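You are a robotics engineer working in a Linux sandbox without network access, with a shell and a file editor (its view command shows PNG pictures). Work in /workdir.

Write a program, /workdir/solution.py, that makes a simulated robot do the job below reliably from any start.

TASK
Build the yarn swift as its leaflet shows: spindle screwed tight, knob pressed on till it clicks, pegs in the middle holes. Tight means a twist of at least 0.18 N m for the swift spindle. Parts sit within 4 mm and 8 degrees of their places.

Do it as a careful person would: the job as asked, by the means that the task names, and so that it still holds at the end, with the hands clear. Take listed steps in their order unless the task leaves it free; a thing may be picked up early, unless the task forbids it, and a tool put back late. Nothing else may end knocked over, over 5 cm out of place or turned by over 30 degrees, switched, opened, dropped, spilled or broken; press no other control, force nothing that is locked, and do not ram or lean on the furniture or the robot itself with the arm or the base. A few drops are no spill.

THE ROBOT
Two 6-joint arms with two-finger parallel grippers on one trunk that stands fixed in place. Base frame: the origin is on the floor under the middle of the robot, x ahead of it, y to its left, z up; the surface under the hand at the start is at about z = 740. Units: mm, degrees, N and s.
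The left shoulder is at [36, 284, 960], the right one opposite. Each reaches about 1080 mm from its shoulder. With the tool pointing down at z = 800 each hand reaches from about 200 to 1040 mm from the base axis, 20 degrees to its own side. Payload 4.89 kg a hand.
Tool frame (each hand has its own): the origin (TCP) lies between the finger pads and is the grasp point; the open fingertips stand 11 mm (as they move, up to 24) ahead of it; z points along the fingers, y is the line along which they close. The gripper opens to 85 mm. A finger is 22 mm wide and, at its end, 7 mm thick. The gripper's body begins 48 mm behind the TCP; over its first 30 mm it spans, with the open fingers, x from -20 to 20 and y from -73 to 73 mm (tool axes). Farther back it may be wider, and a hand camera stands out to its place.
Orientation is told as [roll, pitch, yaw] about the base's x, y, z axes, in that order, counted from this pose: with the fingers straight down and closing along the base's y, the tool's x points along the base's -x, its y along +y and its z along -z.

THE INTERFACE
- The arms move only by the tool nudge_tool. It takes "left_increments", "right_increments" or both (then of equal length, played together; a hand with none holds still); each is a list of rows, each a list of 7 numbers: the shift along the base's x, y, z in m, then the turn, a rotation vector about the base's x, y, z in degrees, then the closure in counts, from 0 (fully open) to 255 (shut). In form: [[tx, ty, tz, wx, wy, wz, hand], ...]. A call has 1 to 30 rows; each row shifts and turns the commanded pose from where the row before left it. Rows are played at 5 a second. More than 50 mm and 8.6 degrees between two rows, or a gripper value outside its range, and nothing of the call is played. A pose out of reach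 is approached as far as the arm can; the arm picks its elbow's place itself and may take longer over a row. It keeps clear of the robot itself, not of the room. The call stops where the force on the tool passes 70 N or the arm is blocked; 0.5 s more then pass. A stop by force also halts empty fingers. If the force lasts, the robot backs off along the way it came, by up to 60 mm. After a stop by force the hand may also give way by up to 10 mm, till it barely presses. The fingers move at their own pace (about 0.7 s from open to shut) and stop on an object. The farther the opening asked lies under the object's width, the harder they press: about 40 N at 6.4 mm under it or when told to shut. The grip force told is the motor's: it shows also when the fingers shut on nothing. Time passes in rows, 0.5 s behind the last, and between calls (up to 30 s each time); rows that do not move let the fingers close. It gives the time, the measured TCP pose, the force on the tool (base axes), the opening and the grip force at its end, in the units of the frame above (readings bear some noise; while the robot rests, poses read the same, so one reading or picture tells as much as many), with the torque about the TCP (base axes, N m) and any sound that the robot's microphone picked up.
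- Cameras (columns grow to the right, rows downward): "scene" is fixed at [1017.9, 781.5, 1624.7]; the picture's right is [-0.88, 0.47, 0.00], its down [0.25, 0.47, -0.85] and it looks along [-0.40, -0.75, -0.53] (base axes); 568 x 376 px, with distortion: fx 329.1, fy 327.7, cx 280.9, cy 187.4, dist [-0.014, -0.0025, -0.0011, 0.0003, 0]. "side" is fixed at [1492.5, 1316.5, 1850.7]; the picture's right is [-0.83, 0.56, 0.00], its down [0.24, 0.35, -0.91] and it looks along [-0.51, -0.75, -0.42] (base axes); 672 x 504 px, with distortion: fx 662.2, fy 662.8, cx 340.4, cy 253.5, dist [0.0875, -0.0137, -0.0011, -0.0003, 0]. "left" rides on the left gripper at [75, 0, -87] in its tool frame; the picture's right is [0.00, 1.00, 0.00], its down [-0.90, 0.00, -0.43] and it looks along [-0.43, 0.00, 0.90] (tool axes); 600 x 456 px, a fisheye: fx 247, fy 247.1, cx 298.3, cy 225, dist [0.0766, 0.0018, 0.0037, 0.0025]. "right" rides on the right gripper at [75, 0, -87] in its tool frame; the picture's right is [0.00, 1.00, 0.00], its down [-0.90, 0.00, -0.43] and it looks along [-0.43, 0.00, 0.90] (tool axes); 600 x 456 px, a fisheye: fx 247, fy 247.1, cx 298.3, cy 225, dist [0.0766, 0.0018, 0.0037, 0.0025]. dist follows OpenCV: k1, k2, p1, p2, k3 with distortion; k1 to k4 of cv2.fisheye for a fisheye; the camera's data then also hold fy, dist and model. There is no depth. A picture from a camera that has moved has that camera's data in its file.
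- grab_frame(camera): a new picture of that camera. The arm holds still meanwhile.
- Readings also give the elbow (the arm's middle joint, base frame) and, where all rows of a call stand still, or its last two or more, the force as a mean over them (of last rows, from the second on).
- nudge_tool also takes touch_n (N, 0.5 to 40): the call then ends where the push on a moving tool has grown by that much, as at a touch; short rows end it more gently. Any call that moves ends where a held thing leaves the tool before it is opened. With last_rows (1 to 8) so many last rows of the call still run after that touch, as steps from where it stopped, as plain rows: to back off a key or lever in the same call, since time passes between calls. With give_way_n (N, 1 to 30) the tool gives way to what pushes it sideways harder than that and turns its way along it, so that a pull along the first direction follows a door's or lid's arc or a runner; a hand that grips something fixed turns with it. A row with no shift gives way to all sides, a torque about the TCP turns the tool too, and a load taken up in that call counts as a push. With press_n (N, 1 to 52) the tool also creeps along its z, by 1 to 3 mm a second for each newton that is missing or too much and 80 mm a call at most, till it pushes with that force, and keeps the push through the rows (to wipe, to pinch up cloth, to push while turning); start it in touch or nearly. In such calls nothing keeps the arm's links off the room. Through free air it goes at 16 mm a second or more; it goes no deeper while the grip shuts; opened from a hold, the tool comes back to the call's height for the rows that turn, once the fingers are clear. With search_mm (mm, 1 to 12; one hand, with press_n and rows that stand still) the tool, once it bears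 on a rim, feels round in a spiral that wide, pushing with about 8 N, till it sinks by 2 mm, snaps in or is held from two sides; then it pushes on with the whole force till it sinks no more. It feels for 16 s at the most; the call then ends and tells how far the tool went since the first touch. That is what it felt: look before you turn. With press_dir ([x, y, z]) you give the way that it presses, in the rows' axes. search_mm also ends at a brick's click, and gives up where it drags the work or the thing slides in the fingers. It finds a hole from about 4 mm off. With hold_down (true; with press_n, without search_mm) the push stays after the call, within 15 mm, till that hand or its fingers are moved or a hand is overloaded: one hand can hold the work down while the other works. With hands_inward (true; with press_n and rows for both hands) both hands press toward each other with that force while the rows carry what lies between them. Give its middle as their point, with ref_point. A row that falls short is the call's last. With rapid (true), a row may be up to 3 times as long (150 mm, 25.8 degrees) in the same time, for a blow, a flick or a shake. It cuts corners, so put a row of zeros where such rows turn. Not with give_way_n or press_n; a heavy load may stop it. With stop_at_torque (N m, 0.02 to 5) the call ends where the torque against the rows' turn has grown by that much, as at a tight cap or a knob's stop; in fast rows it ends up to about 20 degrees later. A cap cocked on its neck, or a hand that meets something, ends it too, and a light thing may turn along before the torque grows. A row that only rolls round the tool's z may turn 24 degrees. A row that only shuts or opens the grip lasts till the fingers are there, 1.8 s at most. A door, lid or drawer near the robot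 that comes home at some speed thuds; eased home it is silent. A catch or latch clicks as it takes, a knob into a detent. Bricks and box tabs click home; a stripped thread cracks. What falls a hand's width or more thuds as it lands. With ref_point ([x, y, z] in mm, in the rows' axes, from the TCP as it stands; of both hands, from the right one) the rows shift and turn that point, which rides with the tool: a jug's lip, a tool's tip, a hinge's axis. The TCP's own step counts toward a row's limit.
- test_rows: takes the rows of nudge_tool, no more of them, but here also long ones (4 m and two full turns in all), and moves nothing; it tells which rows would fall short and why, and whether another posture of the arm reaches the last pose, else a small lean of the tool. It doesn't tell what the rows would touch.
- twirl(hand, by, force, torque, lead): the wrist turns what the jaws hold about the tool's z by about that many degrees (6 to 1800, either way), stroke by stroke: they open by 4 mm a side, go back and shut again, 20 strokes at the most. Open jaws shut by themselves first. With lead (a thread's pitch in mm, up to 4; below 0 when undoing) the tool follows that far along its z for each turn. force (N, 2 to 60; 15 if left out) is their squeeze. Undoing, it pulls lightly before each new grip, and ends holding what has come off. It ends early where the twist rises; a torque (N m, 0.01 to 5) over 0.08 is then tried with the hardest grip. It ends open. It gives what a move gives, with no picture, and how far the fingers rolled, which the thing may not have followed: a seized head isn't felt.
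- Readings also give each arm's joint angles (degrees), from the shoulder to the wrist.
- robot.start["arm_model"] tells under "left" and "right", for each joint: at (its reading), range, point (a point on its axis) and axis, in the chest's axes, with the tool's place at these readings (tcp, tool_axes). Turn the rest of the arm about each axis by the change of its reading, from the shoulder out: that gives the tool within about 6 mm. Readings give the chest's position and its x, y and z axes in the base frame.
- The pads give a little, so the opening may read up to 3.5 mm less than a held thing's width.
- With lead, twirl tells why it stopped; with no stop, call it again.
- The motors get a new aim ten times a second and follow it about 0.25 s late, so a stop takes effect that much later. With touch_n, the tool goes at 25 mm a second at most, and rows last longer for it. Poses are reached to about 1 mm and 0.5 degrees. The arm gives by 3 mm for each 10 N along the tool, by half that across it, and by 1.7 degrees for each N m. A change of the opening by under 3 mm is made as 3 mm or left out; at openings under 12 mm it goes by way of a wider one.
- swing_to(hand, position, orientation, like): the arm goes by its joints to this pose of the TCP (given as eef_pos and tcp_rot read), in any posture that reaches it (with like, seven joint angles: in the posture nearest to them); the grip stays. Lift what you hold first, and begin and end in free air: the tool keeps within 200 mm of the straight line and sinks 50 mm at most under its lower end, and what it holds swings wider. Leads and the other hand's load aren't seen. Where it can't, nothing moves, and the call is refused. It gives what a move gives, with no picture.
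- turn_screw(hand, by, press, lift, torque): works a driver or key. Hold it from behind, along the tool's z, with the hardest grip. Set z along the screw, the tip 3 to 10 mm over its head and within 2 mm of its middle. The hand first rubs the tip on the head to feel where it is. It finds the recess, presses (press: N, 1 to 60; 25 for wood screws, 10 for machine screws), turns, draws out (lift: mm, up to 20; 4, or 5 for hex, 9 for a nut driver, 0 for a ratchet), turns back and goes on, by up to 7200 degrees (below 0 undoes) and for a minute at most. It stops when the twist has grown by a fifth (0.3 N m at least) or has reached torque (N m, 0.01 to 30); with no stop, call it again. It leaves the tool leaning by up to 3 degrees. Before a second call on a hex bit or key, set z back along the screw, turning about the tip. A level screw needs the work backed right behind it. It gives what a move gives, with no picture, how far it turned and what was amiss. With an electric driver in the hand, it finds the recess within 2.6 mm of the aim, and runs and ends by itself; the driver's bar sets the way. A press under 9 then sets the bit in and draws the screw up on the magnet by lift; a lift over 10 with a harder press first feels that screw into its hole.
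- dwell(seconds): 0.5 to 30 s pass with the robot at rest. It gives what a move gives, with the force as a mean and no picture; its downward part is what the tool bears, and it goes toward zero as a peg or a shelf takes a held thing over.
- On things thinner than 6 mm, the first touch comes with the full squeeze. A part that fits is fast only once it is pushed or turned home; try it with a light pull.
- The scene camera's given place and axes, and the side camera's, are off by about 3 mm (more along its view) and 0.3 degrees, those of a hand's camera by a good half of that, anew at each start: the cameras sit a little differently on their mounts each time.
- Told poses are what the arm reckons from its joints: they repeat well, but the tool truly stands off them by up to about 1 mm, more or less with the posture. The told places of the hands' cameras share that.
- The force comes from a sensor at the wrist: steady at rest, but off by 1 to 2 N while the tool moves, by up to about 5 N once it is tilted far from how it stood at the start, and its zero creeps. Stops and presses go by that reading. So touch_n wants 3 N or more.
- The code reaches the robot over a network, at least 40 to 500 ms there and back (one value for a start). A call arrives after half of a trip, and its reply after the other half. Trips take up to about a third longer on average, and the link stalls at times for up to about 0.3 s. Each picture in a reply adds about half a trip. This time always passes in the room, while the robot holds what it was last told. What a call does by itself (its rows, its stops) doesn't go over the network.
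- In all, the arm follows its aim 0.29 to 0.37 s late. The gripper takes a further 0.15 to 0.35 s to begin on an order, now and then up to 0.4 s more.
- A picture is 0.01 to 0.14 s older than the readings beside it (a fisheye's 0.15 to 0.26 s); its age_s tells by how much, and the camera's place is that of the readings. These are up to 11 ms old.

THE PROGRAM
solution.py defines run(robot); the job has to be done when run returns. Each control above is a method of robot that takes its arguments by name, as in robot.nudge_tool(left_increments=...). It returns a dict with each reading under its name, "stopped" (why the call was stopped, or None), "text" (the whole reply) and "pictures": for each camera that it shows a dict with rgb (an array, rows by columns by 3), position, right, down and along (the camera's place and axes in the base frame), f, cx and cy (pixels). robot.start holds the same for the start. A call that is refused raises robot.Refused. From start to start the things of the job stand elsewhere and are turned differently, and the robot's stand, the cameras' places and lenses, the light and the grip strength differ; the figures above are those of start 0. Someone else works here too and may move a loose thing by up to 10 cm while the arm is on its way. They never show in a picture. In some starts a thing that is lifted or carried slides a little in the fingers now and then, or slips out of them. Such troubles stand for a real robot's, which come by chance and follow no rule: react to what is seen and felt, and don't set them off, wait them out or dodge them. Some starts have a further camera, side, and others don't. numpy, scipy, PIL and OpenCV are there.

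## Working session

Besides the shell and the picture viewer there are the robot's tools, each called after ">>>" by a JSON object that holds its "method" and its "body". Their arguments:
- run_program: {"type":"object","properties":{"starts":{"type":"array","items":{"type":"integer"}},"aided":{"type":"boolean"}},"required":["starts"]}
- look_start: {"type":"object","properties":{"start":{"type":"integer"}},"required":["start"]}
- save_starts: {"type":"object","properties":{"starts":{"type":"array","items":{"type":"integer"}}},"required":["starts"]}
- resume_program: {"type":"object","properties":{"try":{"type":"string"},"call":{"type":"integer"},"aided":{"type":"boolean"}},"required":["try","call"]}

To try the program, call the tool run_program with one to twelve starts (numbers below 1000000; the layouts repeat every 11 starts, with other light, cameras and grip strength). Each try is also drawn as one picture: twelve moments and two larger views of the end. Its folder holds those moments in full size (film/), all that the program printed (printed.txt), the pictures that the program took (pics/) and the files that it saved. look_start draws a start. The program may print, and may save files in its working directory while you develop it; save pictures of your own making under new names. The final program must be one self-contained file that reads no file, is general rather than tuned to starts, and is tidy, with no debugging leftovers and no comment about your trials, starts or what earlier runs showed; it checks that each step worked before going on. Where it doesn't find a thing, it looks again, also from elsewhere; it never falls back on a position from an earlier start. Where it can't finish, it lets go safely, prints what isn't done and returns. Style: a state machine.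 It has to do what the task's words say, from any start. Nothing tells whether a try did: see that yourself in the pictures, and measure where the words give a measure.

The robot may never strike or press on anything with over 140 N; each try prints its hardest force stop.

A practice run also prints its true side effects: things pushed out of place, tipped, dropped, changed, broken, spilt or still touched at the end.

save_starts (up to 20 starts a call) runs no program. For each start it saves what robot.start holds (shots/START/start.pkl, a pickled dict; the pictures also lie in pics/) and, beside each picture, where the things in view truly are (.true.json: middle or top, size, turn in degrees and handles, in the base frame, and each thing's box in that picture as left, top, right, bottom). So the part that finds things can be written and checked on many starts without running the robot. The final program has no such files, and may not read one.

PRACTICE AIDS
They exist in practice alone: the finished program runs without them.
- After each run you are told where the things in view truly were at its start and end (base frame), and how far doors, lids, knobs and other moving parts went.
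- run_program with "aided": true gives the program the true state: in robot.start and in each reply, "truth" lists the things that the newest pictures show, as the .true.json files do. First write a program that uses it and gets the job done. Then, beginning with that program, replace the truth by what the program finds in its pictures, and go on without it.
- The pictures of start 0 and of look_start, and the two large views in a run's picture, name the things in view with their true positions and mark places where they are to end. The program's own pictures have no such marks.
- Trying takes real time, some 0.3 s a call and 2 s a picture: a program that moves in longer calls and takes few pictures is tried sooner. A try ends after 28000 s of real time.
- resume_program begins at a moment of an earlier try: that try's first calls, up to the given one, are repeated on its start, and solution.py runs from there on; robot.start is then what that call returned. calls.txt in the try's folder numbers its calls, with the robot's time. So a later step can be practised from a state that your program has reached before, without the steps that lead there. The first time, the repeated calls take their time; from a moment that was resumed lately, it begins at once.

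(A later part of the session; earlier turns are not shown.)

```bash
cd /workdir && ls && wc -l src/*.py && cat src/p1.py
```

```text
dev
pics
runs
shots
solution.py
src
src_021
src_024
src_026
start0
  345 src/p1.py
  328 src/p2.py
  256 src/p3.py
  488 src/p4.py
  475 src/p5.py
 1892 total
"""Build the yarn swift in the order of its leaflet.

Lengths are in mm, angles in degrees, forces in N; poses are in the robot's base frame unless said otherwise.
The left hand does the work and its camera does the seeing; the right arm is parked out of the way.
"""
import collections
import itertools
import math
import re

import cv2
import numpy as np
from scipy.spatial import cKDTree
from scipy.spatial.transform import Rotation

TABLE = 740.0
UP = np.array([0.0, 0.0, 1.0])
SHOULDER = np.array([60.0, 420.0, 960.0])  # where the left arm's first two axes meet
REACH = 1050.0  # from the shoulder's axis, with the tool leaning outward


# ---------------------------------------------------------------- geometry

def vec(*values):
    return np.array(values, float)


def norm(v):
    return np.linalg.norm(v, axis=-1)


def unit(v):
    return v / np.maximum(norm(v), 1e-9)[..., None]


def wrap(angle, period=360.0):
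    return (angle + period / 2) % period - period / 2


def turn(rotvec):
    return Rotation.from_rotvec(np.radians(rotvec)).as_matrix()


def turn_of(R):
    return np.degrees(Rotation.from_matrix(R).as_rotvec())


def about_z(angle):
    c, s = math.cos(math.radians(angle)), math.sin(math.radians(angle))
    return np.array([[c, -s, 0], [s, c, 0], [0, 0, 1]])


def heading(v):
    return math.degrees(math.atan2(v[1], v[0]))


def towards(angle):
    return about_z(angle)[:, 0]


def tilt(v):
    """Angle between a unit vector and straight up."""
    return math.degrees(math.acos(np.clip(v[2], -1, 1)))


def stood_up(R):
    """Axes turned the shortest way until their z points up."""
    return turn(unit(np.cross(R[:, 2], UP)) * tilt(R[:, 2])) @ R


class Pose:
    def __init__(self, p=(0, 0, 0), R=np.eye(3)):
        self.p, self.R = np.array(p, float), np.array(R, float)

    def __matmul__(self, other):
        return Pose(self.p + self.R @ other.p, self.R @ other.R)

    def inv(self):
        back = np.linalg.inv(self.R)
        return Pose(-back @ self.p, back)

    def out(self, X):
        return np.asarray(X, float) @ self.R.T + self.p

    def into(self, X):
        return (np.asarray(X, float) - self.p) @ self.R

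    def moved(self, shift):
        return Pose(self.p + shift, self.R)

    def raised(self, height):
        return self.moved(height * UP)

    def below(self, z):
        return self.raised(min(0.0, z - self.p[2]))

    def spun(self, angle, centre=None):
        """This pose turned about the vertical through a point (its own origin if none is given)."""
        centre, R = self.p if centre is None else centre, about_z(angle)
        return Pose(centre + R @ (self.p - centre), R @ self.R)

    @property
    def yaw(self):
        return heading(self.R[:, 0])


def apart(a, b):
    """The distance and the angle between two poses, added up."""
    return norm(a.p - b.p) + norm(turn_of(a.R @ b.R.T))


UPRIGHT, FLIPPED, ON_SIDE = np.eye(3), turn([180, 0, 0]), turn([0, 90, 0])


# ---------------------------------------------------------------- shapes
# Each shape has points on its skin, points in its core, the edges seen from an eye point (places and tangents),
# a distance function and a test for which points it hides from an eye point. All are in the shape's own frame.

def ring(x, y, z, radius, count):
    a = (np.arange(count) + 0.5) * 2 * np.pi / count
    c, s = np.cos(a), np.sin(a)
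    return np.c_[x + radius * c, y + radius * s, np.full(count, z)], np.c_[-s, c, np.zeros(count)]


def line(a, b, step, trim=1.5):
    a, b = vec(*a), vec(*b)
    length = norm(b - a)
    count = max(1, int((length - 2 * trim) / step))
    t = (trim + (np.arange(count) + 0.5) * (length - 2 * trim) / count) / length
    return a + t[:, None] * (b - a), np.tile((b - a) / length, (count, 1))


def join(pairs):
    return tuple(np.concatenate(column) for column in zip(*pairs))


def lattice(lo, hi, step):
    axes = [np.linspace(a, b, math.ceil((b - a) / step) + 1) for a, b in zip(lo, hi)]
    return np.stack(np.meshgrid(*axes, indexing='ij'), -1).reshape(-1, 3)


def box_distance(excess):
    return norm(np.maximum(excess, 0)) + np.minimum(excess.max(-1), 0)


class Boxes:
    def __init__(self, boxes):
        self.boxes = [(np.minimum(a, b), np.maximum(a, b)) for a, b in np.array(boxes, float)]
        self.corners = np.array([c for box in self.boxes for c in itertools.product(*zip(*box))])
        self.radius = norm(self.corners).max()

    def distance(self, X):
        return np.min([box_distance(np.maximum(lo - X, X - hi)) for lo, hi in self.boxes], 0)

    def hides(self, X, eye, grow):
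        sight = np.where(np.abs(eye - X) < 1e-9, 1e-9, eye - X)
        hidden = np.zeros(len(X), bool)
        for lo, hi in self.boxes:
            a, b = (lo - grow - X) / sight, (hi + grow - X) / sight
            hidden |= np.maximum(np.minimum(a, b).max(1), 0) < np.minimum(np.maximum(a, b).min(1), 1)
        return hidden


class Bar(Boxes):
    """A bar along x with holes along z and, if asked, a notch in its upper half."""

    def __init__(self, length, width, height, notch=0.0, holes=(), bore=0.0):
        l, w, h, n = length / 2, width / 2, height / 2, notch / 2
        self.half = vec(l, w, h)
        super().__init__([((-l, -w, -h), (-n, w, h)), ((n, -w, -h), (l, w, h)), ((-l, -w, -h), (l, w, 0))]
                         if notch else [(-self.half, self.half)])
        top = [(l - 1, h), (n, h), (n, 0), (-n, 0), (-n, h), (1 - l, h)] if notch else [(l, h), (-l, h)]
        side = [(-l, -h), (l, -h)] + top
        pieces = []
        for (x0, z0), (x1, z1) in zip(side, side[1:] + side[:1]):
            pieces += [line((x0, y, z0), (x1, y, z1), 5) for y in (-w, w)] + [line((x0, -w, z0), (x0, w, z0), w / 8)]
        pieces += [ring(x, 0, z, bore, 16) for x in holes for z in (-h, 0 if abs(x) < n else h)]
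        self.creases = join(pieces)
        points = np.concatenate([lattice(lo, hi, 9) for lo, hi in self.boxes])
        self.skin = points[self.distance(points) > -0.1]
        self.core = lattice((6 - l, 6 - w, 0), (l - 6, w - 6, 0), w * 0.6)

    def edges(self, eye):
        return self.creases


class Leaflet(Boxes):
    """A card that leans back from the front edge of its foot; its origin is the middle of that edge."""
    STANCE = turn([-28, 0, 0])

    def __init__(self, width, height, depth):
        w = width / 2
        super().__init__([((-w, 0, 0), (w, 1, height))])
        rim = [(-w, 0, 0), (w, 0, 0), (w, 0, height), (-w, 0, height)]
        self.creases = join([line(a, b, 8) for a, b in zip(rim, rim[1:] + rim[:1])])
        foot = lattice((-w, -4, 1), (w, depth - 4, 1), 12) @ self.STANCE
        self.skin = np.r_[lattice((-w, 0, 0), (w, 0, height), 12), foot]
        self.core = lattice((10 - w, 0, 10), (w - 10, 0, height - 10), 20)

    def edges(self, eye):
        return self.creases


class Turned:
    """A part turned about z, given by its (radius, z) profile from the bottom up and the bore at its ends."""

    def __init__(self, profile, bore=0.0):
        self.profile = np.array(profile, float)
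        self.radius = norm(self.profile).max()
        self.normals = unit(np.diff(self.profile, axis=0))[:, ::-1] * (1, -1)
        self.spans = [(a[1], b[1], a[0], b[0]) for a, b in zip(self.profile, self.profile[1:]) if b[1] > a[1]]
        self.mouths = [ring(0, 0, z, bore, 24) for z in self.profile[[0, -1], 1] if bore]
        levels = [(z, r0 + (r1 - r0) * (z - z0) / (z1 - z0)) for z0, z1, r0, r1 in self.spans
                  for z in np.linspace(z0, z1, math.ceil((z1 - z0) / 6) + 1)]
        self.skin = np.concatenate([ring(0, 0, z, r, 4 + int(r))[0] for z, r in levels])
        self.core = np.concatenate([ring(0, 0, 0.93 * z, 0.6 * r + 0.5 * bore, int(r * r / 12) + 1)[0] for z, r in levels])

    def distance(self, X):
        rho, z = norm(X[:, :2]), X[:, 2]
        return np.min([box_distance(np.c_[rho - max(r0, r1), np.maximum(z0 - z, z - z1)])
                       for z0, z1, r0, r1 in self.spans], 0)

    def holds(self):
        """Places along the axis where jaws would meet the part with their middle, and its width at each."""
        def width(z, reach):
            return 2 * max(max(r0, r1) for z0, z1, r0, r1 in self.spans if z0 - reach < z < z1 + reach)

        places = np.arange(self.profile[0, 1] + 4, self.profile[-1, 1] - 3, 9)
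        return [(z, width(z, 6)) for z in places if width(z, 6) == width(z, 13)]

    def edges(self, eye):
        pieces = list(self.mouths)
        for (r, z), n0, n1 in zip(self.profile[1:], self.normals, self.normals[1:]):
            if n0[0] * n1[1] - n0[1] * n1[0] > 0:
                X, T = ring(0, 0, z, r, max(16, int(3.2 * r)))
                sight = np.c_[X[:, :2] @ eye[:2] / r - r, np.full(len(X), eye[2] - z)]
                keep = ((sight @ n0) * (sight @ n1) < 0) | ((sight @ n0 > 0) & (n0 @ n1 < 0.3))
                pieces.append((X[keep], T[keep]))
        for (r0, z0), (r1, z1), n in zip(self.profile, self.profile[1:], self.normals):
            if n[0] < 0.1 or math.hypot(r1 - r0, z1 - z0) < 3.5:
                continue
            graze = (r0 - n[1] / n[0] * (eye[2] - z0)) / max(norm(eye[:2]), 1e-6)
            for side in (-1, 1) if abs(graze) < 1 else ():
                way = towards(heading(eye) + side * math.degrees(math.acos(graze)))
                pieces.append(line(r0 * way + z0 * UP, r1 * way + z1 * UP, 2, 0.7))
        return join(pieces)

    def hides(self, X, eye, grow):
        sight = eye - X
        rise = np.where(np.abs(sight[:, 2]) < 1e-9, 1e-9, sight[:, 2])
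        nearest = -(X[:, :2] * sight[:, :2]).sum(1) / np.maximum((sight[:, :2] ** 2).sum(1), 1e-9)
        hidden = np.zeros(len(X), bool)
        for z0, z1, r0, r1 in self.spans:
            a, b = (z0 - grow - X[:, 2]) / rise, (z1 + grow - X[:, 2]) / rise
            t0, t1 = np.maximum(np.minimum(a, b), 0), np.minimum(np.maximum(a, b), 1)
            rho = norm(X[:, :2] + np.clip(nearest, t0, t1)[:, None] * sight[:, :2])
            hidden |= (t0 < t1) & (rho < (min(r0, r1) if grow < 0 else max(r0, r1)) + grow)
        return hidden


class Group:
    """Several things taken as one rigid shape."""

    def __init__(self, things, origin):
        self.members = [(t.shape, origin.inv() @ t.pose) for t in things]
        self.radius = max(norm(pose.p) + shape.radius for shape, pose in self.members)
        self.core = np.concatenate([pose.out(shape.core) for shape, pose in self.members])

    def edges(self, eye):
        seen = [(shape.edges(pose.into(eye)), pose) for shape, pose in self.members]
        return join([(pose.out(X), T @ pose.R.T) for (X, T), pose in seen])

    def hides(self, X, eye, grow):
        return np.any([shape.hides(pose.into(X), pose.into(eye), grow) for shape, pose in self.members], 0)


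# ---------------------------------------------------------------- the things of the job

class Kind:
    """A kind of thing: its shape, its colours, the attitudes it rests in (the usual one first) and how it is held.

    width: between the jaws; hold: where along its axis it is held; depth: how far the fingertips reach past that.
    """

    def __init__(self, name, shape, colours, rests, width=0.0, hold=0.0, depth=0.0):
        self.name, self.shape, self.colours, self.rests = name, shape, colours, rests
        self.width, self.hold, self.depth = width, hold, depth
        self.round = isinstance(shape, Turned)


class Thing:
    def __init__(self, kind, pose, shape=None):
        self.kind, self.pose, self.shape = kind, pose, shape or kind.shape

    @property
    def skin(self):
        return self.pose.out(self.shape.skin)

    @property
    def as_usual(self):
        """1 if the thing has its usual side up, -1 if it has that side down."""
        return self.pose.R[2] @ self.kind.rests[0][2]

    def distance(self, X):
        return self.shape.distance(self.pose.into(X))


FOOT = Bar(240, 32, 20, 33.6, [0], 4.3)
ARM = Bar(280, 28, 16, 29.2, [-120, -90, -60, 0, 60, 90, 120], 5.2)
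LOWER_FOOT = Kind('lower foot', FOOT, ['dark wood'], [UPRIGHT], 32, 0, 7)
UPPER_FOOT = Kind('upper foot', FOOT, ['dark wood'], [FLIPPED], 32, 0, 7)
LOWER_ARM = Kind('lower arm', ARM, ['light wood'], [UPRIGHT], 28, 0, 5.5)
UPPER_ARM = Kind('upper arm', ARM, ['light wood'], [FLIPPED], 28, 0, 5.5)
SPINDLE = Kind('spindle', Turned([(0, -23.5), (3.4, -23.5), (3.85, -22), (3.85, -7.9), (14.6, -7.9), (14.6, 7.9),
                                  (4.9, 7.9), (4.9, 33.4), (3.85, 33.4), (3.85, 42.7), (0, 42.7)]),
               ['brass', 'grey'], [ON_SIDE, ON_SIDE.T], 29.3, 0, 6)
WASHER = Kind('washer', Turned([(0, -4), (16, -4), (16, 4), (0, 4)], 5.6), ['grey'], [UPRIGHT, ON_SIDE], 32, 0, 2.2)
KNOB = Kind('knob', Turned([(0, -10), (13, -10), (13, 3), (11.75, 7), (8, 9), (0, 10)]),
            ['red'], [UPRIGHT, FLIPPED, ON_SIDE, ON_SIDE.T], 25.6, -3, 4)
PEG = Kind('peg', Turned([(0, -15), (5, -15), (5, 0), (9, 0), (9, 4), (6, 4), (6, 58), (4, 60), (0, 60)]),
           ['light wood'], [ON_SIDE, ON_SIDE.T, UPRIGHT], 12, 46, 12)
ROLLER = Kind('roller', Turned([(0, -22.5), (14.7, -22.5), (14.7, -17.5), (11.4, -16.3), (11.4, 16.3), (14.7, 17.5),
                                (14.7, 22.5), (0, 22.5)], 7), ['blue'], [UPRIGHT, ON_SIDE], 29.6, 20, 15)
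BLOCK = Kind('peg block', Bar(230, 44, 26), ['light wood', 'dark wood'], [UPRIGHT])
LEAFLET = Kind('leaflet', Leaflet(420, 300, 193), ['grey'], [Leaflet.STANCE, about_z(180) @ Leaflet.STANCE])
SWIFT = Kind('swift', None, ['dark wood', 'light wood', 'brass', 'grey', 'red', 'blue'], [UPRIGHT])
BLOCK_HOLES = [Pose([side * x, 0, 13]) for side in (-1, 1) for x in (-40, 5, 50, 95)]  # for the block either way round
HOLE_FLOOR = TABLE + 11  # where the tip of a peg is while it stands in the block

STEPS = [LOWER_FOOT, UPPER_FOOT, SPINDLE, WASHER, LOWER_ARM, UPPER_ARM, KNOB] + [PEG] * 4 + [ROLLER] * 4
SPINNING = (LOWER_ARM, UPPER_ARM, PEG, ROLLER)

# Where a part goes: on which parts, over which points of them, at what height, and how far it slides into place.
Seat = collections.namedtuple('Seat', 'hosts points z lead')
SEATS = {
    UPPER_FOOT: Seat([LOWER_FOOT], [(0, 0, 0)], TABLE + 10, 20),
    SPINDLE: Seat([UPPER_FOOT], [(0, 0, 0)], TABLE + 34, 10),
    WASHER: Seat([SPINDLE], [(0, 0, 38)], TABLE + 40, 35),
    LOWER_ARM: Seat([SPINDLE], [(0, 0, 38)], TABLE + 52, 27),
    UPPER_ARM: Seat([LOWER_ARM], [(0, 0, 0)], TABLE + 52, 19),
    KNOB: Seat([SPINDLE], [(0, 0, 38)], TABLE + 73.3, 8),
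    PEG: Seat([LOWER_ARM, UPPER_ARM], [(-90, 0, 0), (90, 0, 0)], TABLE + 60, 15),
    ROLLER: Seat([PEG], [(0, 0, 56)], TABLE + 86.5, 57),
}
SCREWED_HOME = TABLE + 28
```

```bash
cd /workdir && cat src/p2.py
```

```text
# ---------------------------------------------------------------- seeing

# Middle and spread of each colour as (log red/green, log blue/green, log green), counted from the table's colour.
COLOURS = {
    'table': ((0, 0, -0.1), (0.045, 0.06, 0.5)),
    'blue': ((-0.17, 0.57, -0.7), (0.12, 0.18, 0.6)),
    'red': ((1.05, 0.14, -0.8), (0.25, 0.1, 0.6)),
    'grey': ((0.14, 0.15, 0.1), (0.06, 0.08, 0.5)),
    'brass': ((0.38, -0.62, -0.4), (0.09, 0.16, 0.45)),
    'light wood': ((0.4, -0.27, -0.15), (0.06, 0.08, 0.35)),
    'dark wood': ((0.44, -0.08, -0.6), (0.08, 0.08, 0.32)),
    'black': ((0.23, 0.05, -1.55), (0.1, 0.1, 0.28)),
}
TABLE_HUE = vec(-0.12, -0.34)
OPPONENT = np.array([[0.3, 1.3, 0], [0.5, -1.3, -0.9], [0.2, 0, 0.9]], np.float32)


def sample(image, uv):
    return cv2.remap(image, uv[..., 0].astype(np.float32), uv[..., 1].astype(np.float32), cv2.INTER_LINEAR,
                     borderMode=cv2.BORDER_REPLICATE)


def colour_shares(rgb):
    """For each colour, how likely each pixel is to show it. The table in the picture serves as the white balance."""
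    logs = np.log(cv2.GaussianBlur(rgb, (0, 0), 0.6) + 8)
    tone = np.dstack([logs[..., 0] - logs[..., 1], logs[..., 2] - logs[..., 1], logs[..., 1]])
    pixels, table = tone[::3, ::3].reshape(-1, 3), np.r_[TABLE_HUE, 4.9]
    for radius in (0.14, 0.1, 0.07, 0.07):
        near = pixels[norm(pixels[:, :2] - table[:2]) < radius]
        if len(near) > 200:
            table = np.median(near, 0)
    odds = {name: np.exp(-0.5 * (((tone - table - middle) / spread) ** 2).sum(2)).astype(np.float32)
            for name, (middle, spread) in COLOURS.items()}
    total = sum(odds.values()) + 0.002
    return {name: value / total for name, value in odds.items()}


class View:
    """A picture of the hand's fisheye camera. The mount corrects its told place; the blinds are the gripper's parts."""

    def __init__(self, picture, mount, blinds):
        axes = np.array([picture['right'], picture['down'], picture['along']], float).T
        self.told = Pose(picture['position'], Rotation.from_matrix(axes).as_matrix())
        self.camera = self.told @ mount
        self.focal, self.centre = vec(picture['f'], picture['fy']), vec(picture['cx'], picture['cy'])
        self.bend = np.r_[picture['dist'][3::-1], 1.0]
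        rgb = cv2.GaussianBlur(np.asarray(picture['rgb'], np.float32), (0, 0), 0.6)
        self.contrast, self.shares = rgb @ OPPONENT, colour_shares(rgb)
        rows, columns = np.indices(rgb.shape[:2])
        usable = (norm((np.dstack([columns, rows]) - self.centre) / self.focal) < 1.18).astype(np.uint8)
        for X in blinds:
            cv2.fillConvexPoly(usable, cv2.convexHull(np.rint(self.project(X)).astype(np.int32)), 0)
        self.usable = cv2.erode(usable, np.ones((5, 5))) > 0
        self.usable[:3] = self.usable[-3:] = self.usable[:, :3] = self.usable[:, -3:] = False

    def project(self, X):
        d = self.camera.into(X)
        off_axis = np.maximum(norm(d[..., :2]), 1e-9)
        angle = np.arctan2(off_axis, d[..., 2])
        return self.centre + self.focal * d[..., :2] * (angle * np.polyval(self.bend, angle ** 2) / off_axis)[..., None]

    def pixels(self, X, others=()):
        """Where points lie in the picture, and which of them are in plain sight."""
        uv = self.project(X)
        height, width = self.usable.shape
        seen = self.usable[np.clip(uv[:, 1], 0, height - 1).astype(int), np.clip(uv[:, 0], 0, width - 1).astype(int)]
        for other in others:
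            sight, offset = unit(X - self.camera.p), other.pose.p - self.camera.p
            behind = seen & (offset @ offset - (sight @ offset) ** 2 < (other.shape.radius + 2) ** 2)
            if behind.any():
                seen[behind] = ~other.shape.hides(other.pose.into(X[behind]), other.pose.into(self.camera.p), 1.0)
        return uv, seen

    def share(self, colours, uv):
        height, width = self.usable.shape
        at = np.clip(uv[:, 1] + 0.5, 0, height - 1).astype(int), np.clip(uv[:, 0] + 0.5, 0, width - 1).astype(int)
        return sum(self.shares[colour][at] for colour in colours)

    def edges(self, thing, others, reach):
        """Match a thing's predicted edges with the nearest ones in the picture, up to `reach` pixels away.

        Gives the edge points, the pixels by which each moves across its edge for a mm along x, y and z,
        the pixels to the edge found, and that edge's strength.
        """
        eye = thing.pose.into(self.camera.p)
        X, T = thing.shape.edges(eye)
        front = ~thing.shape.hides(X, eye, -0.15)
        X, T = thing.pose.out(X[front]), T[front] @ thing.pose.R.T
        uv, seen = self.pixels(X, others)
        X, T, uv = X[seen], T[seen], uv[seen]
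        if not len(X):
            return X, X, np.zeros(0), np.zeros(0)
        along = unit(self.project(X + 0.1 * T) - uv)
        across = along[:, ::-1] * (-1, 1)
        gain = np.stack([((self.project(X + 0.05 * e) - uv) * across).sum(1) / 0.05 for e in np.eye(3)], 1)
        steps = np.arange(-math.ceil(reach) - 1.5, math.ceil(reach) + 1.6, 0.5)
        grid = uv[:, None] + steps[:, None] * across[:, None]
        profile = sum(sample(self.contrast, grid + k * along[:, None]) for k in (-1, 0, 1)) / 3
        slope = norm(profile[:, 2:] - profile[:, :-2])
        strength = (slope / ((profile[:, 2:, 0] + profile[:, :-2, 0]) / 2 + 25))[:, 1:-1]
        a, b, c = slope[:, :-2], slope[:, 1:-1], slope[:, 2:]
        offset = np.clip(steps[2:-2] + 0.25 * (a - c) / np.minimum(a - 2 * b + c, -1e-6), -50, 50)
        merit = (b >= a) * (b > c) * np.minimum(strength, 0.3) * np.exp(-0.5 * (offset / (0.6 * reach + 0.3)) ** 2)
        best = np.arange(len(X)), merit.argmax(1)
        found = merit[best] > 0
        return X, gain, found * offset[best], found * np.clip((strength[best] - 0.025) / 0.1, 0, 1)


WIDE, COARSE, FINE = (12, 9, 7, 5, 3, 2, 1.5, 1.5), (7, 5, 3, 2, 1.5, 1.5), (3, 2, 1.5, 1.5)


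def spread(shift, turning, axes=np.eye(3)):
    """The weight matrix of a guess that may be off by so many mm along, and degrees about, the given axes."""
    both = np.kron(np.eye(2), axes)
    return both @ np.diag(np.r_[shift, turning] ** -2.0) @ both.T


def fit(views, guesses, others=(), reaches=COARSE, mount=None):
    """Move things, given as (thing, spread), until their edges match the views.

    With a spread for the mount, the camera's place on the hand is fitted as well.
    """
    things, size = [thing for thing, _ in guesses], 6 * len(guesses) + 6
    prior = np.zeros((size, size))
    for i, weights in enumerate([w for _, w in guesses] + [np.eye(6) * 1e10 if mount is None else mount]):
        prior[6 * i:6 * i + 6, 6 * i:6 * i + 6] = weights
    moved = np.zeros(size)
    for reach in reaches:
        matches = []
        for view, (i, thing) in itertools.product(views, enumerate(things)):
            X, gain, offset, strength = view.edges(thing, [t for t in (*things, *others) if t is not thing], reach)
            J = np.zeros((len(X), size))
            J[:, 6 * i:6 * i + 6] = np.c_[gain, np.radians(np.cross(X - thing.pose.p, gain))]
            J[:, -6:] = -np.c_[gain @ view.camera.R, np.radians(np.cross(X - view.camera.p, gain)) @ view.camera.R]
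            matches.append((J, offset, strength))
        J, offset, strength = join(matches)
        step = np.zeros(size)
        for scale in (reach / 2, reach / 3, reach / 4):
            weighted = J.T * strength / (4 * scale ** 2 + 4 * (offset - J @ step) ** 2)
            step = np.linalg.solve(weighted @ J + prior, weighted @ offset - prior @ moved)
        moved += step
        for thing, change in zip(things, step.reshape(-1, 6)):
            thing.pose = Pose(thing.pose.p + change[:3], turn(change[3:]) @ thing.pose.R)
        for view in views if mount is not None else ():
            view.camera = view.camera @ Pose(step[-6:-3], turn(step[-3:]))


class Evidence:
    """How well the views bear out that a thing is where it is thought to be.

    shown: how much of it is in sight, counted in whole views; colour, bare: the parts of that which show its
    colours and the table's; edges: the part of its edges that is found, along the direction where that is least;
    votes: edge points found less edge points missed.
    """

    def __init__(self, views, thing, others=()):
        others = [t for t in others if t is not thing]
        core = thing.pose.out(thing.shape.core)
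        colour, bare = join([(view.share(thing.kind.colours, uv[seen]), view.share(['table'], uv[seen]))
                             for view in views for uv, seen in [view.pixels(core, others)]])
        _, gain, offset, strength = join([view.edges(thing, others, 2) for view in views])
        found, way = (np.abs(offset) < 1.1) & (strength > 0.15), unit(gain[:, :2])
        self.shown = len(colour) / len(core)
        self.colour, self.bare = colour.sum() / max(len(colour), 1), bare.sum() / max(len(bare), 1)
        self.edges = np.linalg.eigvals(np.linalg.solve(way.T @ way + np.eye(2), way[found].T @ way[found])).real.min()
        self.votes = 2 * found.sum() - len(found)
        sharp = self.votes > len(found) / 4
        coloured = self.colour > 0.2 or (sharp and self.edges > 0.6)  # glare can wash the colour out
        self.good = coloured and self.bare < 0.2 and self.edges > (0.25 if sharp else 0.4)


class Map:
    """The table seen from above, put together from several views."""
    CELL, CORNER, SIZE = 2.0, vec(200, -660), (510, 560)
    XY = CORNER + CELL * np.moveaxis(np.indices(SIZE), 0, -1)

    def __init__(self, views, area=None, screens=()):
        self.views, self.screens = views, list(screens)
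        self.area = np.ones(self.SIZE, bool) if area is None else area
        self.near = cv2.dilate(self.area.astype(np.uint8), np.ones((31, 31))) > 0

    @classmethod
    def cells(cls, X):
        cells = np.rint((X[..., :2] - cls.CORNER) / cls.CELL).astype(int)
        return np.clip(cells[..., 0], 0, cls.SIZE[0] - 1), np.clip(cells[..., 1], 0, cls.SIZE[1] - 1)

    @classmethod
    def spacing(cls, *point_sets):
        """Each cell's distance from the nearest of some points."""
        empty = np.ones(cls.SIZE, np.uint8)
        for X in point_sets:
            empty[cls.cells(X)] = 0
        return np.minimum(cls.CELL * cv2.distanceTransform(empty, cv2.DIST_L2, cv2.DIST_MASK_PRECISE), 1000)

    def shares(self, colours, z):
        """For each view, the share of some colours in each cell at a height, and whether it shows that cell.

        A view tells nothing of a cell that has a screen in front of it, or one of the same colour behind it.
        """
        X = np.c_[self.XY[self.near], np.full(self.near.sum(), z)]
        shares, shown = (np.zeros((len(self.views), *self.SIZE), np.float32) for _ in range(2))
        alike = [thing for thing in self.screens if set(thing.kind.colours) & set(colours)]
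        for i, view in enumerate(self.views):
            (uv, seen), eye = view.pixels(X, self.screens), view.camera.p
            seen[seen] = view.pixels(eye + (X[seen] - eye) * (eye[2] - TABLE) / (eye[2] - z), alike)[1]
            shares[i, self.near], shown[i, self.near] = view.share(colours, uv) * seen, seen
        return shares, shown

    def layer(self, colours, z):
        shares, shown = self.shares(colours, z)
        return shares.sum(0) / np.maximum(shown.sum(0), 1)

    def table_top(self):
        """The cells that lie on the table: the convex hull of the largest patch of its colour."""
        bare = (self.layer(['table'], TABLE) > 0.45).astype(np.uint8)
        count, labels, stats, _ = cv2.connectedComponentsWithStats(cv2.morphologyEx(bare, cv2.MORPH_OPEN, np.ones((7, 7))))
        top = np.zeros(self.SIZE, np.uint8)
        if count > 1:
            patch = cv2.findNonZero((labels == 1 + stats[1:, cv2.CC_STAT_AREA].argmax()).astype(np.uint8))
            cv2.fillConvexPoly(top, cv2.convexHull(patch), 1)
        return top > 0

    def covered(self):
        """1 in the cells that some view shows but none shows bare."""
        shares, shown = self.shares(['table'], TABLE)
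        return ((shown.max(0) > 0) & (shares.max(0) < 0.2)).astype(np.uint8)

    def clutter(self, height):
        """Points that stand for whatever covers the table besides the screens, taken to be of some height."""
        cells = cv2.morphologyEx(self.covered() * self.area, cv2.MORPH_OPEN, np.ones((7, 7)))[::4, ::4] > 0
        X = np.c_[self.XY[::4, ::4][cells], np.full(cells.sum(), TABLE)]
        for thing in self.screens if len(X) else ():
            X = X[cKDTree(thing.skin[:, :2]).query(X[:, :2])[0] > 12]
        return np.concatenate([X + z * UP for z in range(15, height, 40)])

    def candidates(self, kind, rest, level, known, count):
        """The likeliest poses of a thing that rests in some attitude at some level, by its colour and footprint."""
        skin = kind.shape.skin @ rest.T
        low = skin[skin[:, 2] < skin[:, 2].min() + (10 if kind is LEAFLET else 100)]
        middle = (low.max(0) + low.min(0)) / 2
        origin = vec(-middle[0], -middle[1], level - skin[:, 2].min())
        z = origin[2] + middle[2]
        layer = self.covered().astype(np.float32) if kind is LEAFLET else self.layer(kind.colours, z)
        half = int((norm(low - middle).max() + 14) / self.CELL)
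        best, best_yaw = np.full(self.SIZE, -1, np.float32), np.zeros(self.SIZE)
        for yaw in [0] if kind.round and abs(rest[2, 2]) > 0.9 else np.arange(0, 180, 12 if kind.round else 3):
            cells = np.rint(((low - middle) @ about_z(yaw).T)[:, :2] / self.CELL).astype(np.int32) + half
            inside = np.zeros((2 * half + 1,) * 2, np.uint8)
            if kind.round:
                inside[cells[:, 0], cells[:, 1]] = 1
                inside = cv2.morphologyEx(inside, cv2.MORPH_CLOSE, np.ones((7, 7)))
            else:
                cv2.fillConvexPoly(inside, cv2.convexHull(cells[:, ::-1].copy()), 1)
            around = cv2.dilate(inside, np.ones((11, 11))) - cv2.dilate(inside, np.ones((3, 3)))
            score = cv2.filter2D(layer, -1, (inside / inside.sum() - around / around.sum()).astype(np.float32))
            best_yaw[score > best] = yaw
            best = np.maximum(best, score)
        best *= self.area & (norm(self.XY - SHOULDER[:2]) < REACH + kind.shape.radius)
        peaks = (best == cv2.dilate(best, np.ones((15, 15)))) & (best > 0.2)
        X, yaws, scores = np.c_[self.XY[peaks], np.full(peaks.sum(), z)], best_yaw[peaks], best[peaks]
        free = np.all([thing.distance(X) > 2 for thing in known] + [scores > 0], 0)
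        order = [i for i in np.argsort(-scores) if free[i]][:count]
        return [Pose([*X[i, :2], 0], about_z(yaws[i])) @ Pose(origin, rest) for i in order]


def resting(thing, slack=5.0, sag=0.3):
    """How a thing at rest may differ from its guessed pose: on the table it stays level unless it can rock."""
    axis = thing.pose.R[:, 2]
    if thing.kind.round and 20 < tilt(axis) < 160:
        return spread((slack, slack, 2), (0.01, 8, 2 * slack), about_z(heading(axis)))
    if not thing.kind.round and abs(thing.pose.R[2, 0]) > 0.035:
        return spread((slack, slack, 4), (4, 4, slack))
    if thing.kind is LEAFLET or thing.pose.p[2] < TABLE + 28:
        return spread((slack, slack, sag), (0.01, 0.01, 0.01 if thing.kind.round else slack))
    return spread((slack, slack, 1), (1, 1, 0.01 if thing.kind.round else slack))


def borne(thing, others):
    """Tell whether a thing touches the table or another thing."""
    return thing.skin[:, 2].min() < TABLE + 7 or any(other.distance(thing.skin).min() < 4 for other in others)


def overlap(a, b):
    if {a.kind, b.kind} == {PEG, BLOCK} or norm(a.pose.p - b.pose.p) > a.shape.radius + b.shape.radius:
        return False
    return min(a.distance(b.pose.out(b.shape.core)).min(), b.distance(a.pose.out(a.shape.core)).min()) < -1


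def pick_out(views, guesses, wanted, known):
    """Fit guessed things to the views and keep the best borne out, as many of each kind as are wanted."""
    ranked, found, wanted = [], [], list(wanted)
    for thing in guesses:
        if not any(overlap(thing, other) for other in known):
            weight = 1 if abs(thing.pose.R[2, 2] - thing.kind.rests[0][2, 2]) < 0.005 else 0.6 if thing.kind.round else 0.85
            fit(views, [(thing, resting(thing))], known, WIDE if thing.kind is LEAFLET else COARSE)
            evidence = Evidence(views, thing, known)
            if evidence.good and evidence.colour > 0.45 and evidence.shown > 0.5 and evidence.votes > 0 and borne(thing, known):
                ranked.append((evidence.votes * weight, thing))
    for _, thing in sorted(ranked, key=lambda pair: -pair[0]):
        if thing.kind in wanted and not any(overlap(thing, other) for other in known + found):
            wanted.remove(thing.kind)
            found.append(thing)
    return found


def variants(guess, upset):
    """The poses that a footprint leaves open: a spindle either way round; after an upset, any face and a slant."""
    kind = guess.kind
    turns = [UPRIGHT, FLIPPED] if kind is SPINDLE else [UPRIGHT]
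    if upset and not kind.round:
        turns = [turn([0, pitch, 0]) @ turn([roll, 0, 0]) for roll in (0, 90, 180, 270) for pitch in (0, 7, -7, 15, -15)]
    elif upset and kind in (SPINDLE, PEG, ROLLER) and abs(guess.pose.R[2, 2]) < 0.5:
        turns = [turn([0, pitch, 0]) @ R for R in turns for pitch in (0, 16, -16, 32, -32)]
    for R in turns:
        thing = Thing(kind, guess.pose @ Pose(R=R))
        yield Thing(kind, thing.pose.raised(guess.skin[:, 2].min() - thing.skin[:, 2].min()))


def search(plan, wanted, known, level=TABLE, upset=False):
    """Find things of the wanted kinds that rest at some level. They lie as usual unless they may have been upset."""
    guesses = []
    for kind in dict.fromkeys(wanted):
        count = wanted.count(kind) + (4 if upset and kind.round else 2)
        for pose in (pose for rest in kind.rests for pose in plan.candidates(kind, rest, level, known, count)):
            guesses += variants(Thing(kind, pose), upset)
    return pick_out(plan.views, guesses, wanted, known)
```

```bash
cd /workdir && cat src/p3.py
```

```text
# ---------------------------------------------------------------- the arm

DOWN = np.diag([-1.0, 1.0, -1.0])
BEAM = vec(120, 960)  # x and z of the front edge of the beam that carries the arms
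CAMERA = vec(75, 0, -87)  # in the tool's frame
OPEN = 85.3


class Setback(Exception):
    """A step did not work. The job may go on after a new look."""


def tool(yaw, lean=(0, 0)):
    """The tool's axes: pointing down, turned by a yaw, then leaning its tip so many degrees along x and y."""
    return turn([lean[1], -lean[0], 0]) @ about_z(yaw) @ DOWN


def yaw_and_lean(R):
    lean = unit(R[:2, 2]) * tilt(-R[:, 2])
    return heading((turn([-lean[1], lean[0], 0]) @ R @ DOWN)[:, 0]), lean


def outward(p):
    return unit((p - SHOULDER) * (1, 1, 0))


def fingertip(gap):
    """How far the fingertips stand ahead of the TCP."""
    return float(np.interp(gap, [18.5, 28.3, 38.4, 52.5, 68.5, OPEN], [24.5, 23.9, 23, 21, 17, 11.1]))


def pads(gap, tip):
    return Boxes([((-11, side * gap / 2, tip - 40), (11, side * (gap / 2 + 7.5), tip)) for side in (-1, 1)])


def gripper_body(gap, tip):
    knuckles = [((-20, side * gap / 2, tip - 62), (20, side * (gap / 2 + 31), tip - 34)) for side in (-1, 1)]
    return Boxes(knuckles + [((-20, -68, -95), (20, 68, -50)), ((-40, -44, -145), (40, 44, -66)),
                             ((38, -25, -125), (98, 25, -74))])


def blinds(gap):
    """Clouds of points on the pads, the fingers' links and the palm, which hide things from the hand's camera."""
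    near, tip = gap / 2, fingertip(gap)
    pad, palm = lattice((-11, near, tip - 40), (11, near + 7.5, tip), 12), lattice((-40, 0, -100), (40, 40, -64), 12)
    links = np.r_[lattice((-20, near, tip - 62), (20, near + 28, tip - 38), 12), lattice((-20, 20, -100), (20, 70, -66), 12)]
    return [X * (1, side, 1) for X in (pad, palm, links) for side in (-1, 1)]


class Posture:
    """The left arm at a tool pose: its reach to spare, its first and last joint angles, and its outer links."""

    def __init__(self, pose):
        x, z = pose.R[:, 0], pose.R[:, 2]
        wrist = pose.p - 242 * z - SHOULDER
        self.swing = -heading(wrist) - math.degrees(math.asin(min(1, 134 / norm(wrist[:2]))))
        ahead, aside = towards(-self.swing), towards(90 - self.swing)
        link = unit(np.cross(z, aside))
        self.roll = heading([-link @ x, np.cross(link, x) @ z])
        out, up = (wrist - 100 * link) @ ahead, (wrist - 100 * link)[2]
        span = math.hypot(out, up)
        rise = math.atan2(up, out) + math.acos(np.clip((span ** 2 + 425 ** 2 - 392 ** 2) / (850 * span), -1, 1))
        elbow = SHOULDER + 425 * (math.cos(rise) * ahead + math.sin(rise) * UP)
        wrist, knee = SHOULDER + wrist, SHOULDER + wrist - 100 * link
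        from_beam = norm(np.maximum(np.array([wrist, knee])[:, ::2] - BEAM, 0)).min()
        self.spare = 817 - span if abs(self.roll) < 168 and abs(z @ aside) < 0.87 and from_beam > 85 else -100
        self.links = [(pose.p - 160 * z, wrist - 15 * z, 46), (wrist, knee - 15 * link, 46),
                      (knee, knee + 140 * aside, 46), (knee + 127 * aside, elbow, 52)]


def path(start, goal, step=45.0, turning=8.0):
    """Poses from one pose to another; the tool turns the way round that its last joint allows."""
    (yaw0, lean0), (yaw1, lean1) = yaw_and_lean(start.R), yaw_and_lean(goal.R)
    a, b = Posture(start), Posture(goal)
    rough = (b.roll - b.swing) - (a.roll - a.swing)
    yaw = rough + wrap(yaw1 - yaw0 - rough)
    count = max(1, math.ceil(norm(goal.p - start.p) / step), math.ceil((abs(yaw) + norm(lean1 - lean0)) / turning))
    return [Pose(start.p + t * (goal.p - start.p), tool(yaw0 + t * yaw, lean0 + t * (lean1 - lean0)))
            for t in np.arange(1, count + 1) / count]


def corners(stops):
    """The stops of a way, less the first and those that it passes straight through."""
    kept = stops[:1]
    for stop, after in zip(stops[1:], stops[2:]):
        if all(apart(stop, pose) > 3 for pose in kept[-1:] + path(kept[-1], after, 3, 3)):
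            kept.append(stop)
    return kept[1:] + stops[-1:]


class Hand:
    def __init__(self, robot, name):
        self.robot, self.name, self.reply = robot, name, robot.start
        self.aim, self.closure, self.mount, self.sounds = self.pose, 0.0, Pose(), []

    def read(self, key):
        return self.reply[f'{self.name}_{key}']

    @property
    def pose(self):
        return Pose(self.read('eef_pos'), Rotation.from_euler('xyz', self.read('tcp_rot'), degrees=True).as_matrix() @ DOWN)

    @property
    def gap(self):
        return self.read('finger_gap')

    def play(self, poses, **options):
        """Send the tool through poses. Gives the reason if it was stopped on the way."""
        for first in range(0, len(poses), 30):
            chunk = poses[first:first + 30]
            rows = [[*map(float, np.r_[(b.p - a.p) / 1000, turn_of(b.R @ a.R.T)]), self.closure]
                    for a, b in zip([self.aim] + chunk, chunk)]
            try:
                self.reply = self.robot.nudge_tool(**{f'{self.name}_increments': rows}, **options)
            except self.robot.Refused as refusal:
                raise Setback(f'a move was refused: {refusal}') from refusal
            for sounds in re.findall(r'^heard: (.*)', self.reply['text'], re.MULTILINE):
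                self.sounds += re.findall(r'\w+', sounds)
            stopped, self.aim = self.reply['stopped'], chunk[-1]
            if stopped or 'press_n' in options or norm(self.pose.p - self.aim.p) > 1.8:
                self.aim = self.pose
            if stopped:
                return stopped
        return None

    def go(self, *stops, step=45.0):
        """Move through free air, pausing at each corner."""
        poses = []
        for start, goal in zip((self.aim, *stops), stops):
            poses += poses[-1:] + path(start, goal, step)
        stopped = self.play(poses)
        if not stopped and norm(self.pose.p - stops[-1].p) > 4:
            stopped = self.play(path(self.aim, stops[-1], step))
        if stopped or norm(self.pose.p - stops[-1].p) > 4:
            raise Setback(f'the hand did not get there: {stopped or "out of reach"}')

    def settle(self, goal):
        """Go to a pose nearby and trim away what the arm leaves undone."""
        self.go(goal, step=20)
        for _ in range(3):
            shift, turning = goal.p - self.pose.p, turn_of(goal.R @ self.pose.R.T)
            if np.abs(shift).max() < 0.55 and np.abs(turning).max() < 0.35:
                break
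            shift, turning = shift - np.clip(shift, -0.2, 0.2), turning - np.clip(turning, -0.15, 0.15)
            self.aim = Pose(goal.p - shift, turn(-turning) @ goal.R)
            self.go(goal)

    def feel_down(self, z, touch=5, step=4):
        """Lower the TCP to a height, or until it touches something."""
        return self.play(path(self.aim, self.aim.raised(z - self.aim.p[2]), step), touch_n=touch)

    def press(self, force, poses=(), **options):
        return self.play(list(poses) or [self.aim] * 3, press_n=force, press_dir=[0, 0, -1], **options)

    def open_to(self, gap):
        self.closure = float(np.clip(255 * (1 - gap / OPEN), 0, 255))
        self.play([self.aim] * 2)

    def holds(self, width):
        return self.closure == 255 and abs(self.gap - width) < 3.6

    def look(self):
        self.play([self.aim])
        picture = self.robot.grab_frame(camera=self.name)['pictures'][self.name]
        return View(picture, self.mount, [self.pose.out(X) for X in blinds(self.gap)])


class Space:
    """Tells how much room the arm has among things."""
    PLENTY = 14.0

    def __init__(self, things, clutter):
        self.points = np.concatenate([thing.skin for thing in things] + [clutter])
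        self.margins = np.concatenate([np.full(len(thing.shape.skin), 6.0 * (thing.kind is LEAFLET)) for thing in things]
                                      + [np.full(len(clutter), 6.0)])

    def clearance(self, shape, pose):
        near = norm(self.points - pose.p) < shape.radius + 30
        return (shape.distance(pose.into(self.points[near])) - self.margins[near]).min(initial=30)

    def room(self, pose, width, spare=0.0):
        """Clearance beyond what is needed, with the jaws opened by `spare` more than `width`; below 0 it won't do."""
        posture = Posture(pose)
        fingers, body = (shape(width + spare, fingertip(width)) for shape in (pads, gripper_body))
        if posture.spare < 4 or pose.out(fingers.corners)[:, 2].min() < TABLE + 1 \
                or pose.out(body.corners)[:, 2].min() < TABLE + 5:
            return -1.0
        room = min(self.clearance(fingers, pose) - 1, self.clearance(body, pose) - 3, self.PLENTY)
        for a, b, radius in posture.links if room > 0 else ():
            high = self.points[:, 2] > min(a[2], b[2]) - radius - 35
            X = self.points[high] - a
            along = np.clip(X @ (b - a) / norm(b - a) ** 2, 0, 1)
            room = min(room, (norm(X - along[:, None] * (b - a)) - self.margins[high]).min(initial=999) - radius - 8,
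                       min(a[2], b[2]) - radius - TABLE - 10)
        return room

    def access(self, pose, width, spare, rise):
        """The least room on the way straight down to a pose."""
        room = self.PLENTY
        for height in (0, rise / 2, rise):
            room = min(room, self.room(pose.raised(height), width, spare)) if room > 0 else room
        return room

    def eased(self, pose, gap):
        """A pose itself, or the nearest one with room if it strains the arm."""
        if Posture(pose).spare >= 4:
            return pose
        yaw, lean = yaw_and_lean(pose.R)
        options = [Pose(pose.p - inward * outward(pose.p) + 5 * UP, tool(yaw + twist, part * lean))
                   for inward, twist, part in itertools.product((0, 10, 25, 50), (0, 10, -10), (1, 0.8, 0.5, 0))]
        return min((option for option in options if self.room(option, gap) > 0 and Posture(option).spare >= 8),
                   key=lambda option: apart(option, pose), default=pose)

    def route(self, start, goal, gap, load=None, floor=0.0):
        """Stops that lead up from the start, across at the lowest clear height, and down to the goal.

        The load is a thing in the tool's frame. It is carried low for as long as nothing is in its way.
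        """
        def climb(pose, z):
            top = over = pose.raised(max(0, z - pose.p[2]))
            for _ in range(40):
                top = top.raised(-8) if Posture(top).spare < 4 and top.p[2] > pose.p[2] + 8 else top
                over = over.moved(-10 * outward(over.p)) if Posture(over).spare < 12 else over
                if Posture(top).spare >= 4 and Posture(over).spare >= 12:
                    break
            return [top] if top is over else [top, over]

        def clear(pose, margin):
            if load is not None:
                carried = pose @ load.pose
                if min(self.clearance(load.shape, carried), carried.out(load.shape.skin)[:, 2].min() - TABLE) < margin + 6:
                    return False
            return self.room(pose, gap) > margin

        def stairs(stops, margin):
            level, steps = start.p[2] + 20, []
            for a, b in zip(stops, stops[1:]):
                poses = [a] + path(a, b, 18)
                for pair in zip(poses, poses[1:]):
                    while level < pair[0].p[2] and not all(clear(pose.below(level), margin) for pose in pair):
                        steps += [pair[0].below(level), pair[0].below(level + 25)]
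                        level += 25
                steps.append(b.below(level))
            return [stops[0].below(start.p[2] + 20)] + steps

        first, lowest = self.eased(start, gap), max(floor, min(start.p[2], goal.p[2]))
        for margin, z in itertools.product((10, 2), np.arange(lowest, max(1130, lowest + 1), 15)):
            up, down = climb(first, z), climb(goal, z)[::-1]
            if clear(up[-1], margin) and clear(down[0], margin):
                for via in ([], [Pose(up[-1].p, down[0].R)], [Pose(down[0].p, up[-1].R)]):
                    stops = up + via + down
                    if all(clear(pose, margin) for a, b in zip(stops, stops[1:]) for pose in path(a, b, 18)):
                        return corners([start, first] + (stops if load is None else stairs(stops, margin)) + [goal])
        raise Setback('there is no clear way for the hand')
```

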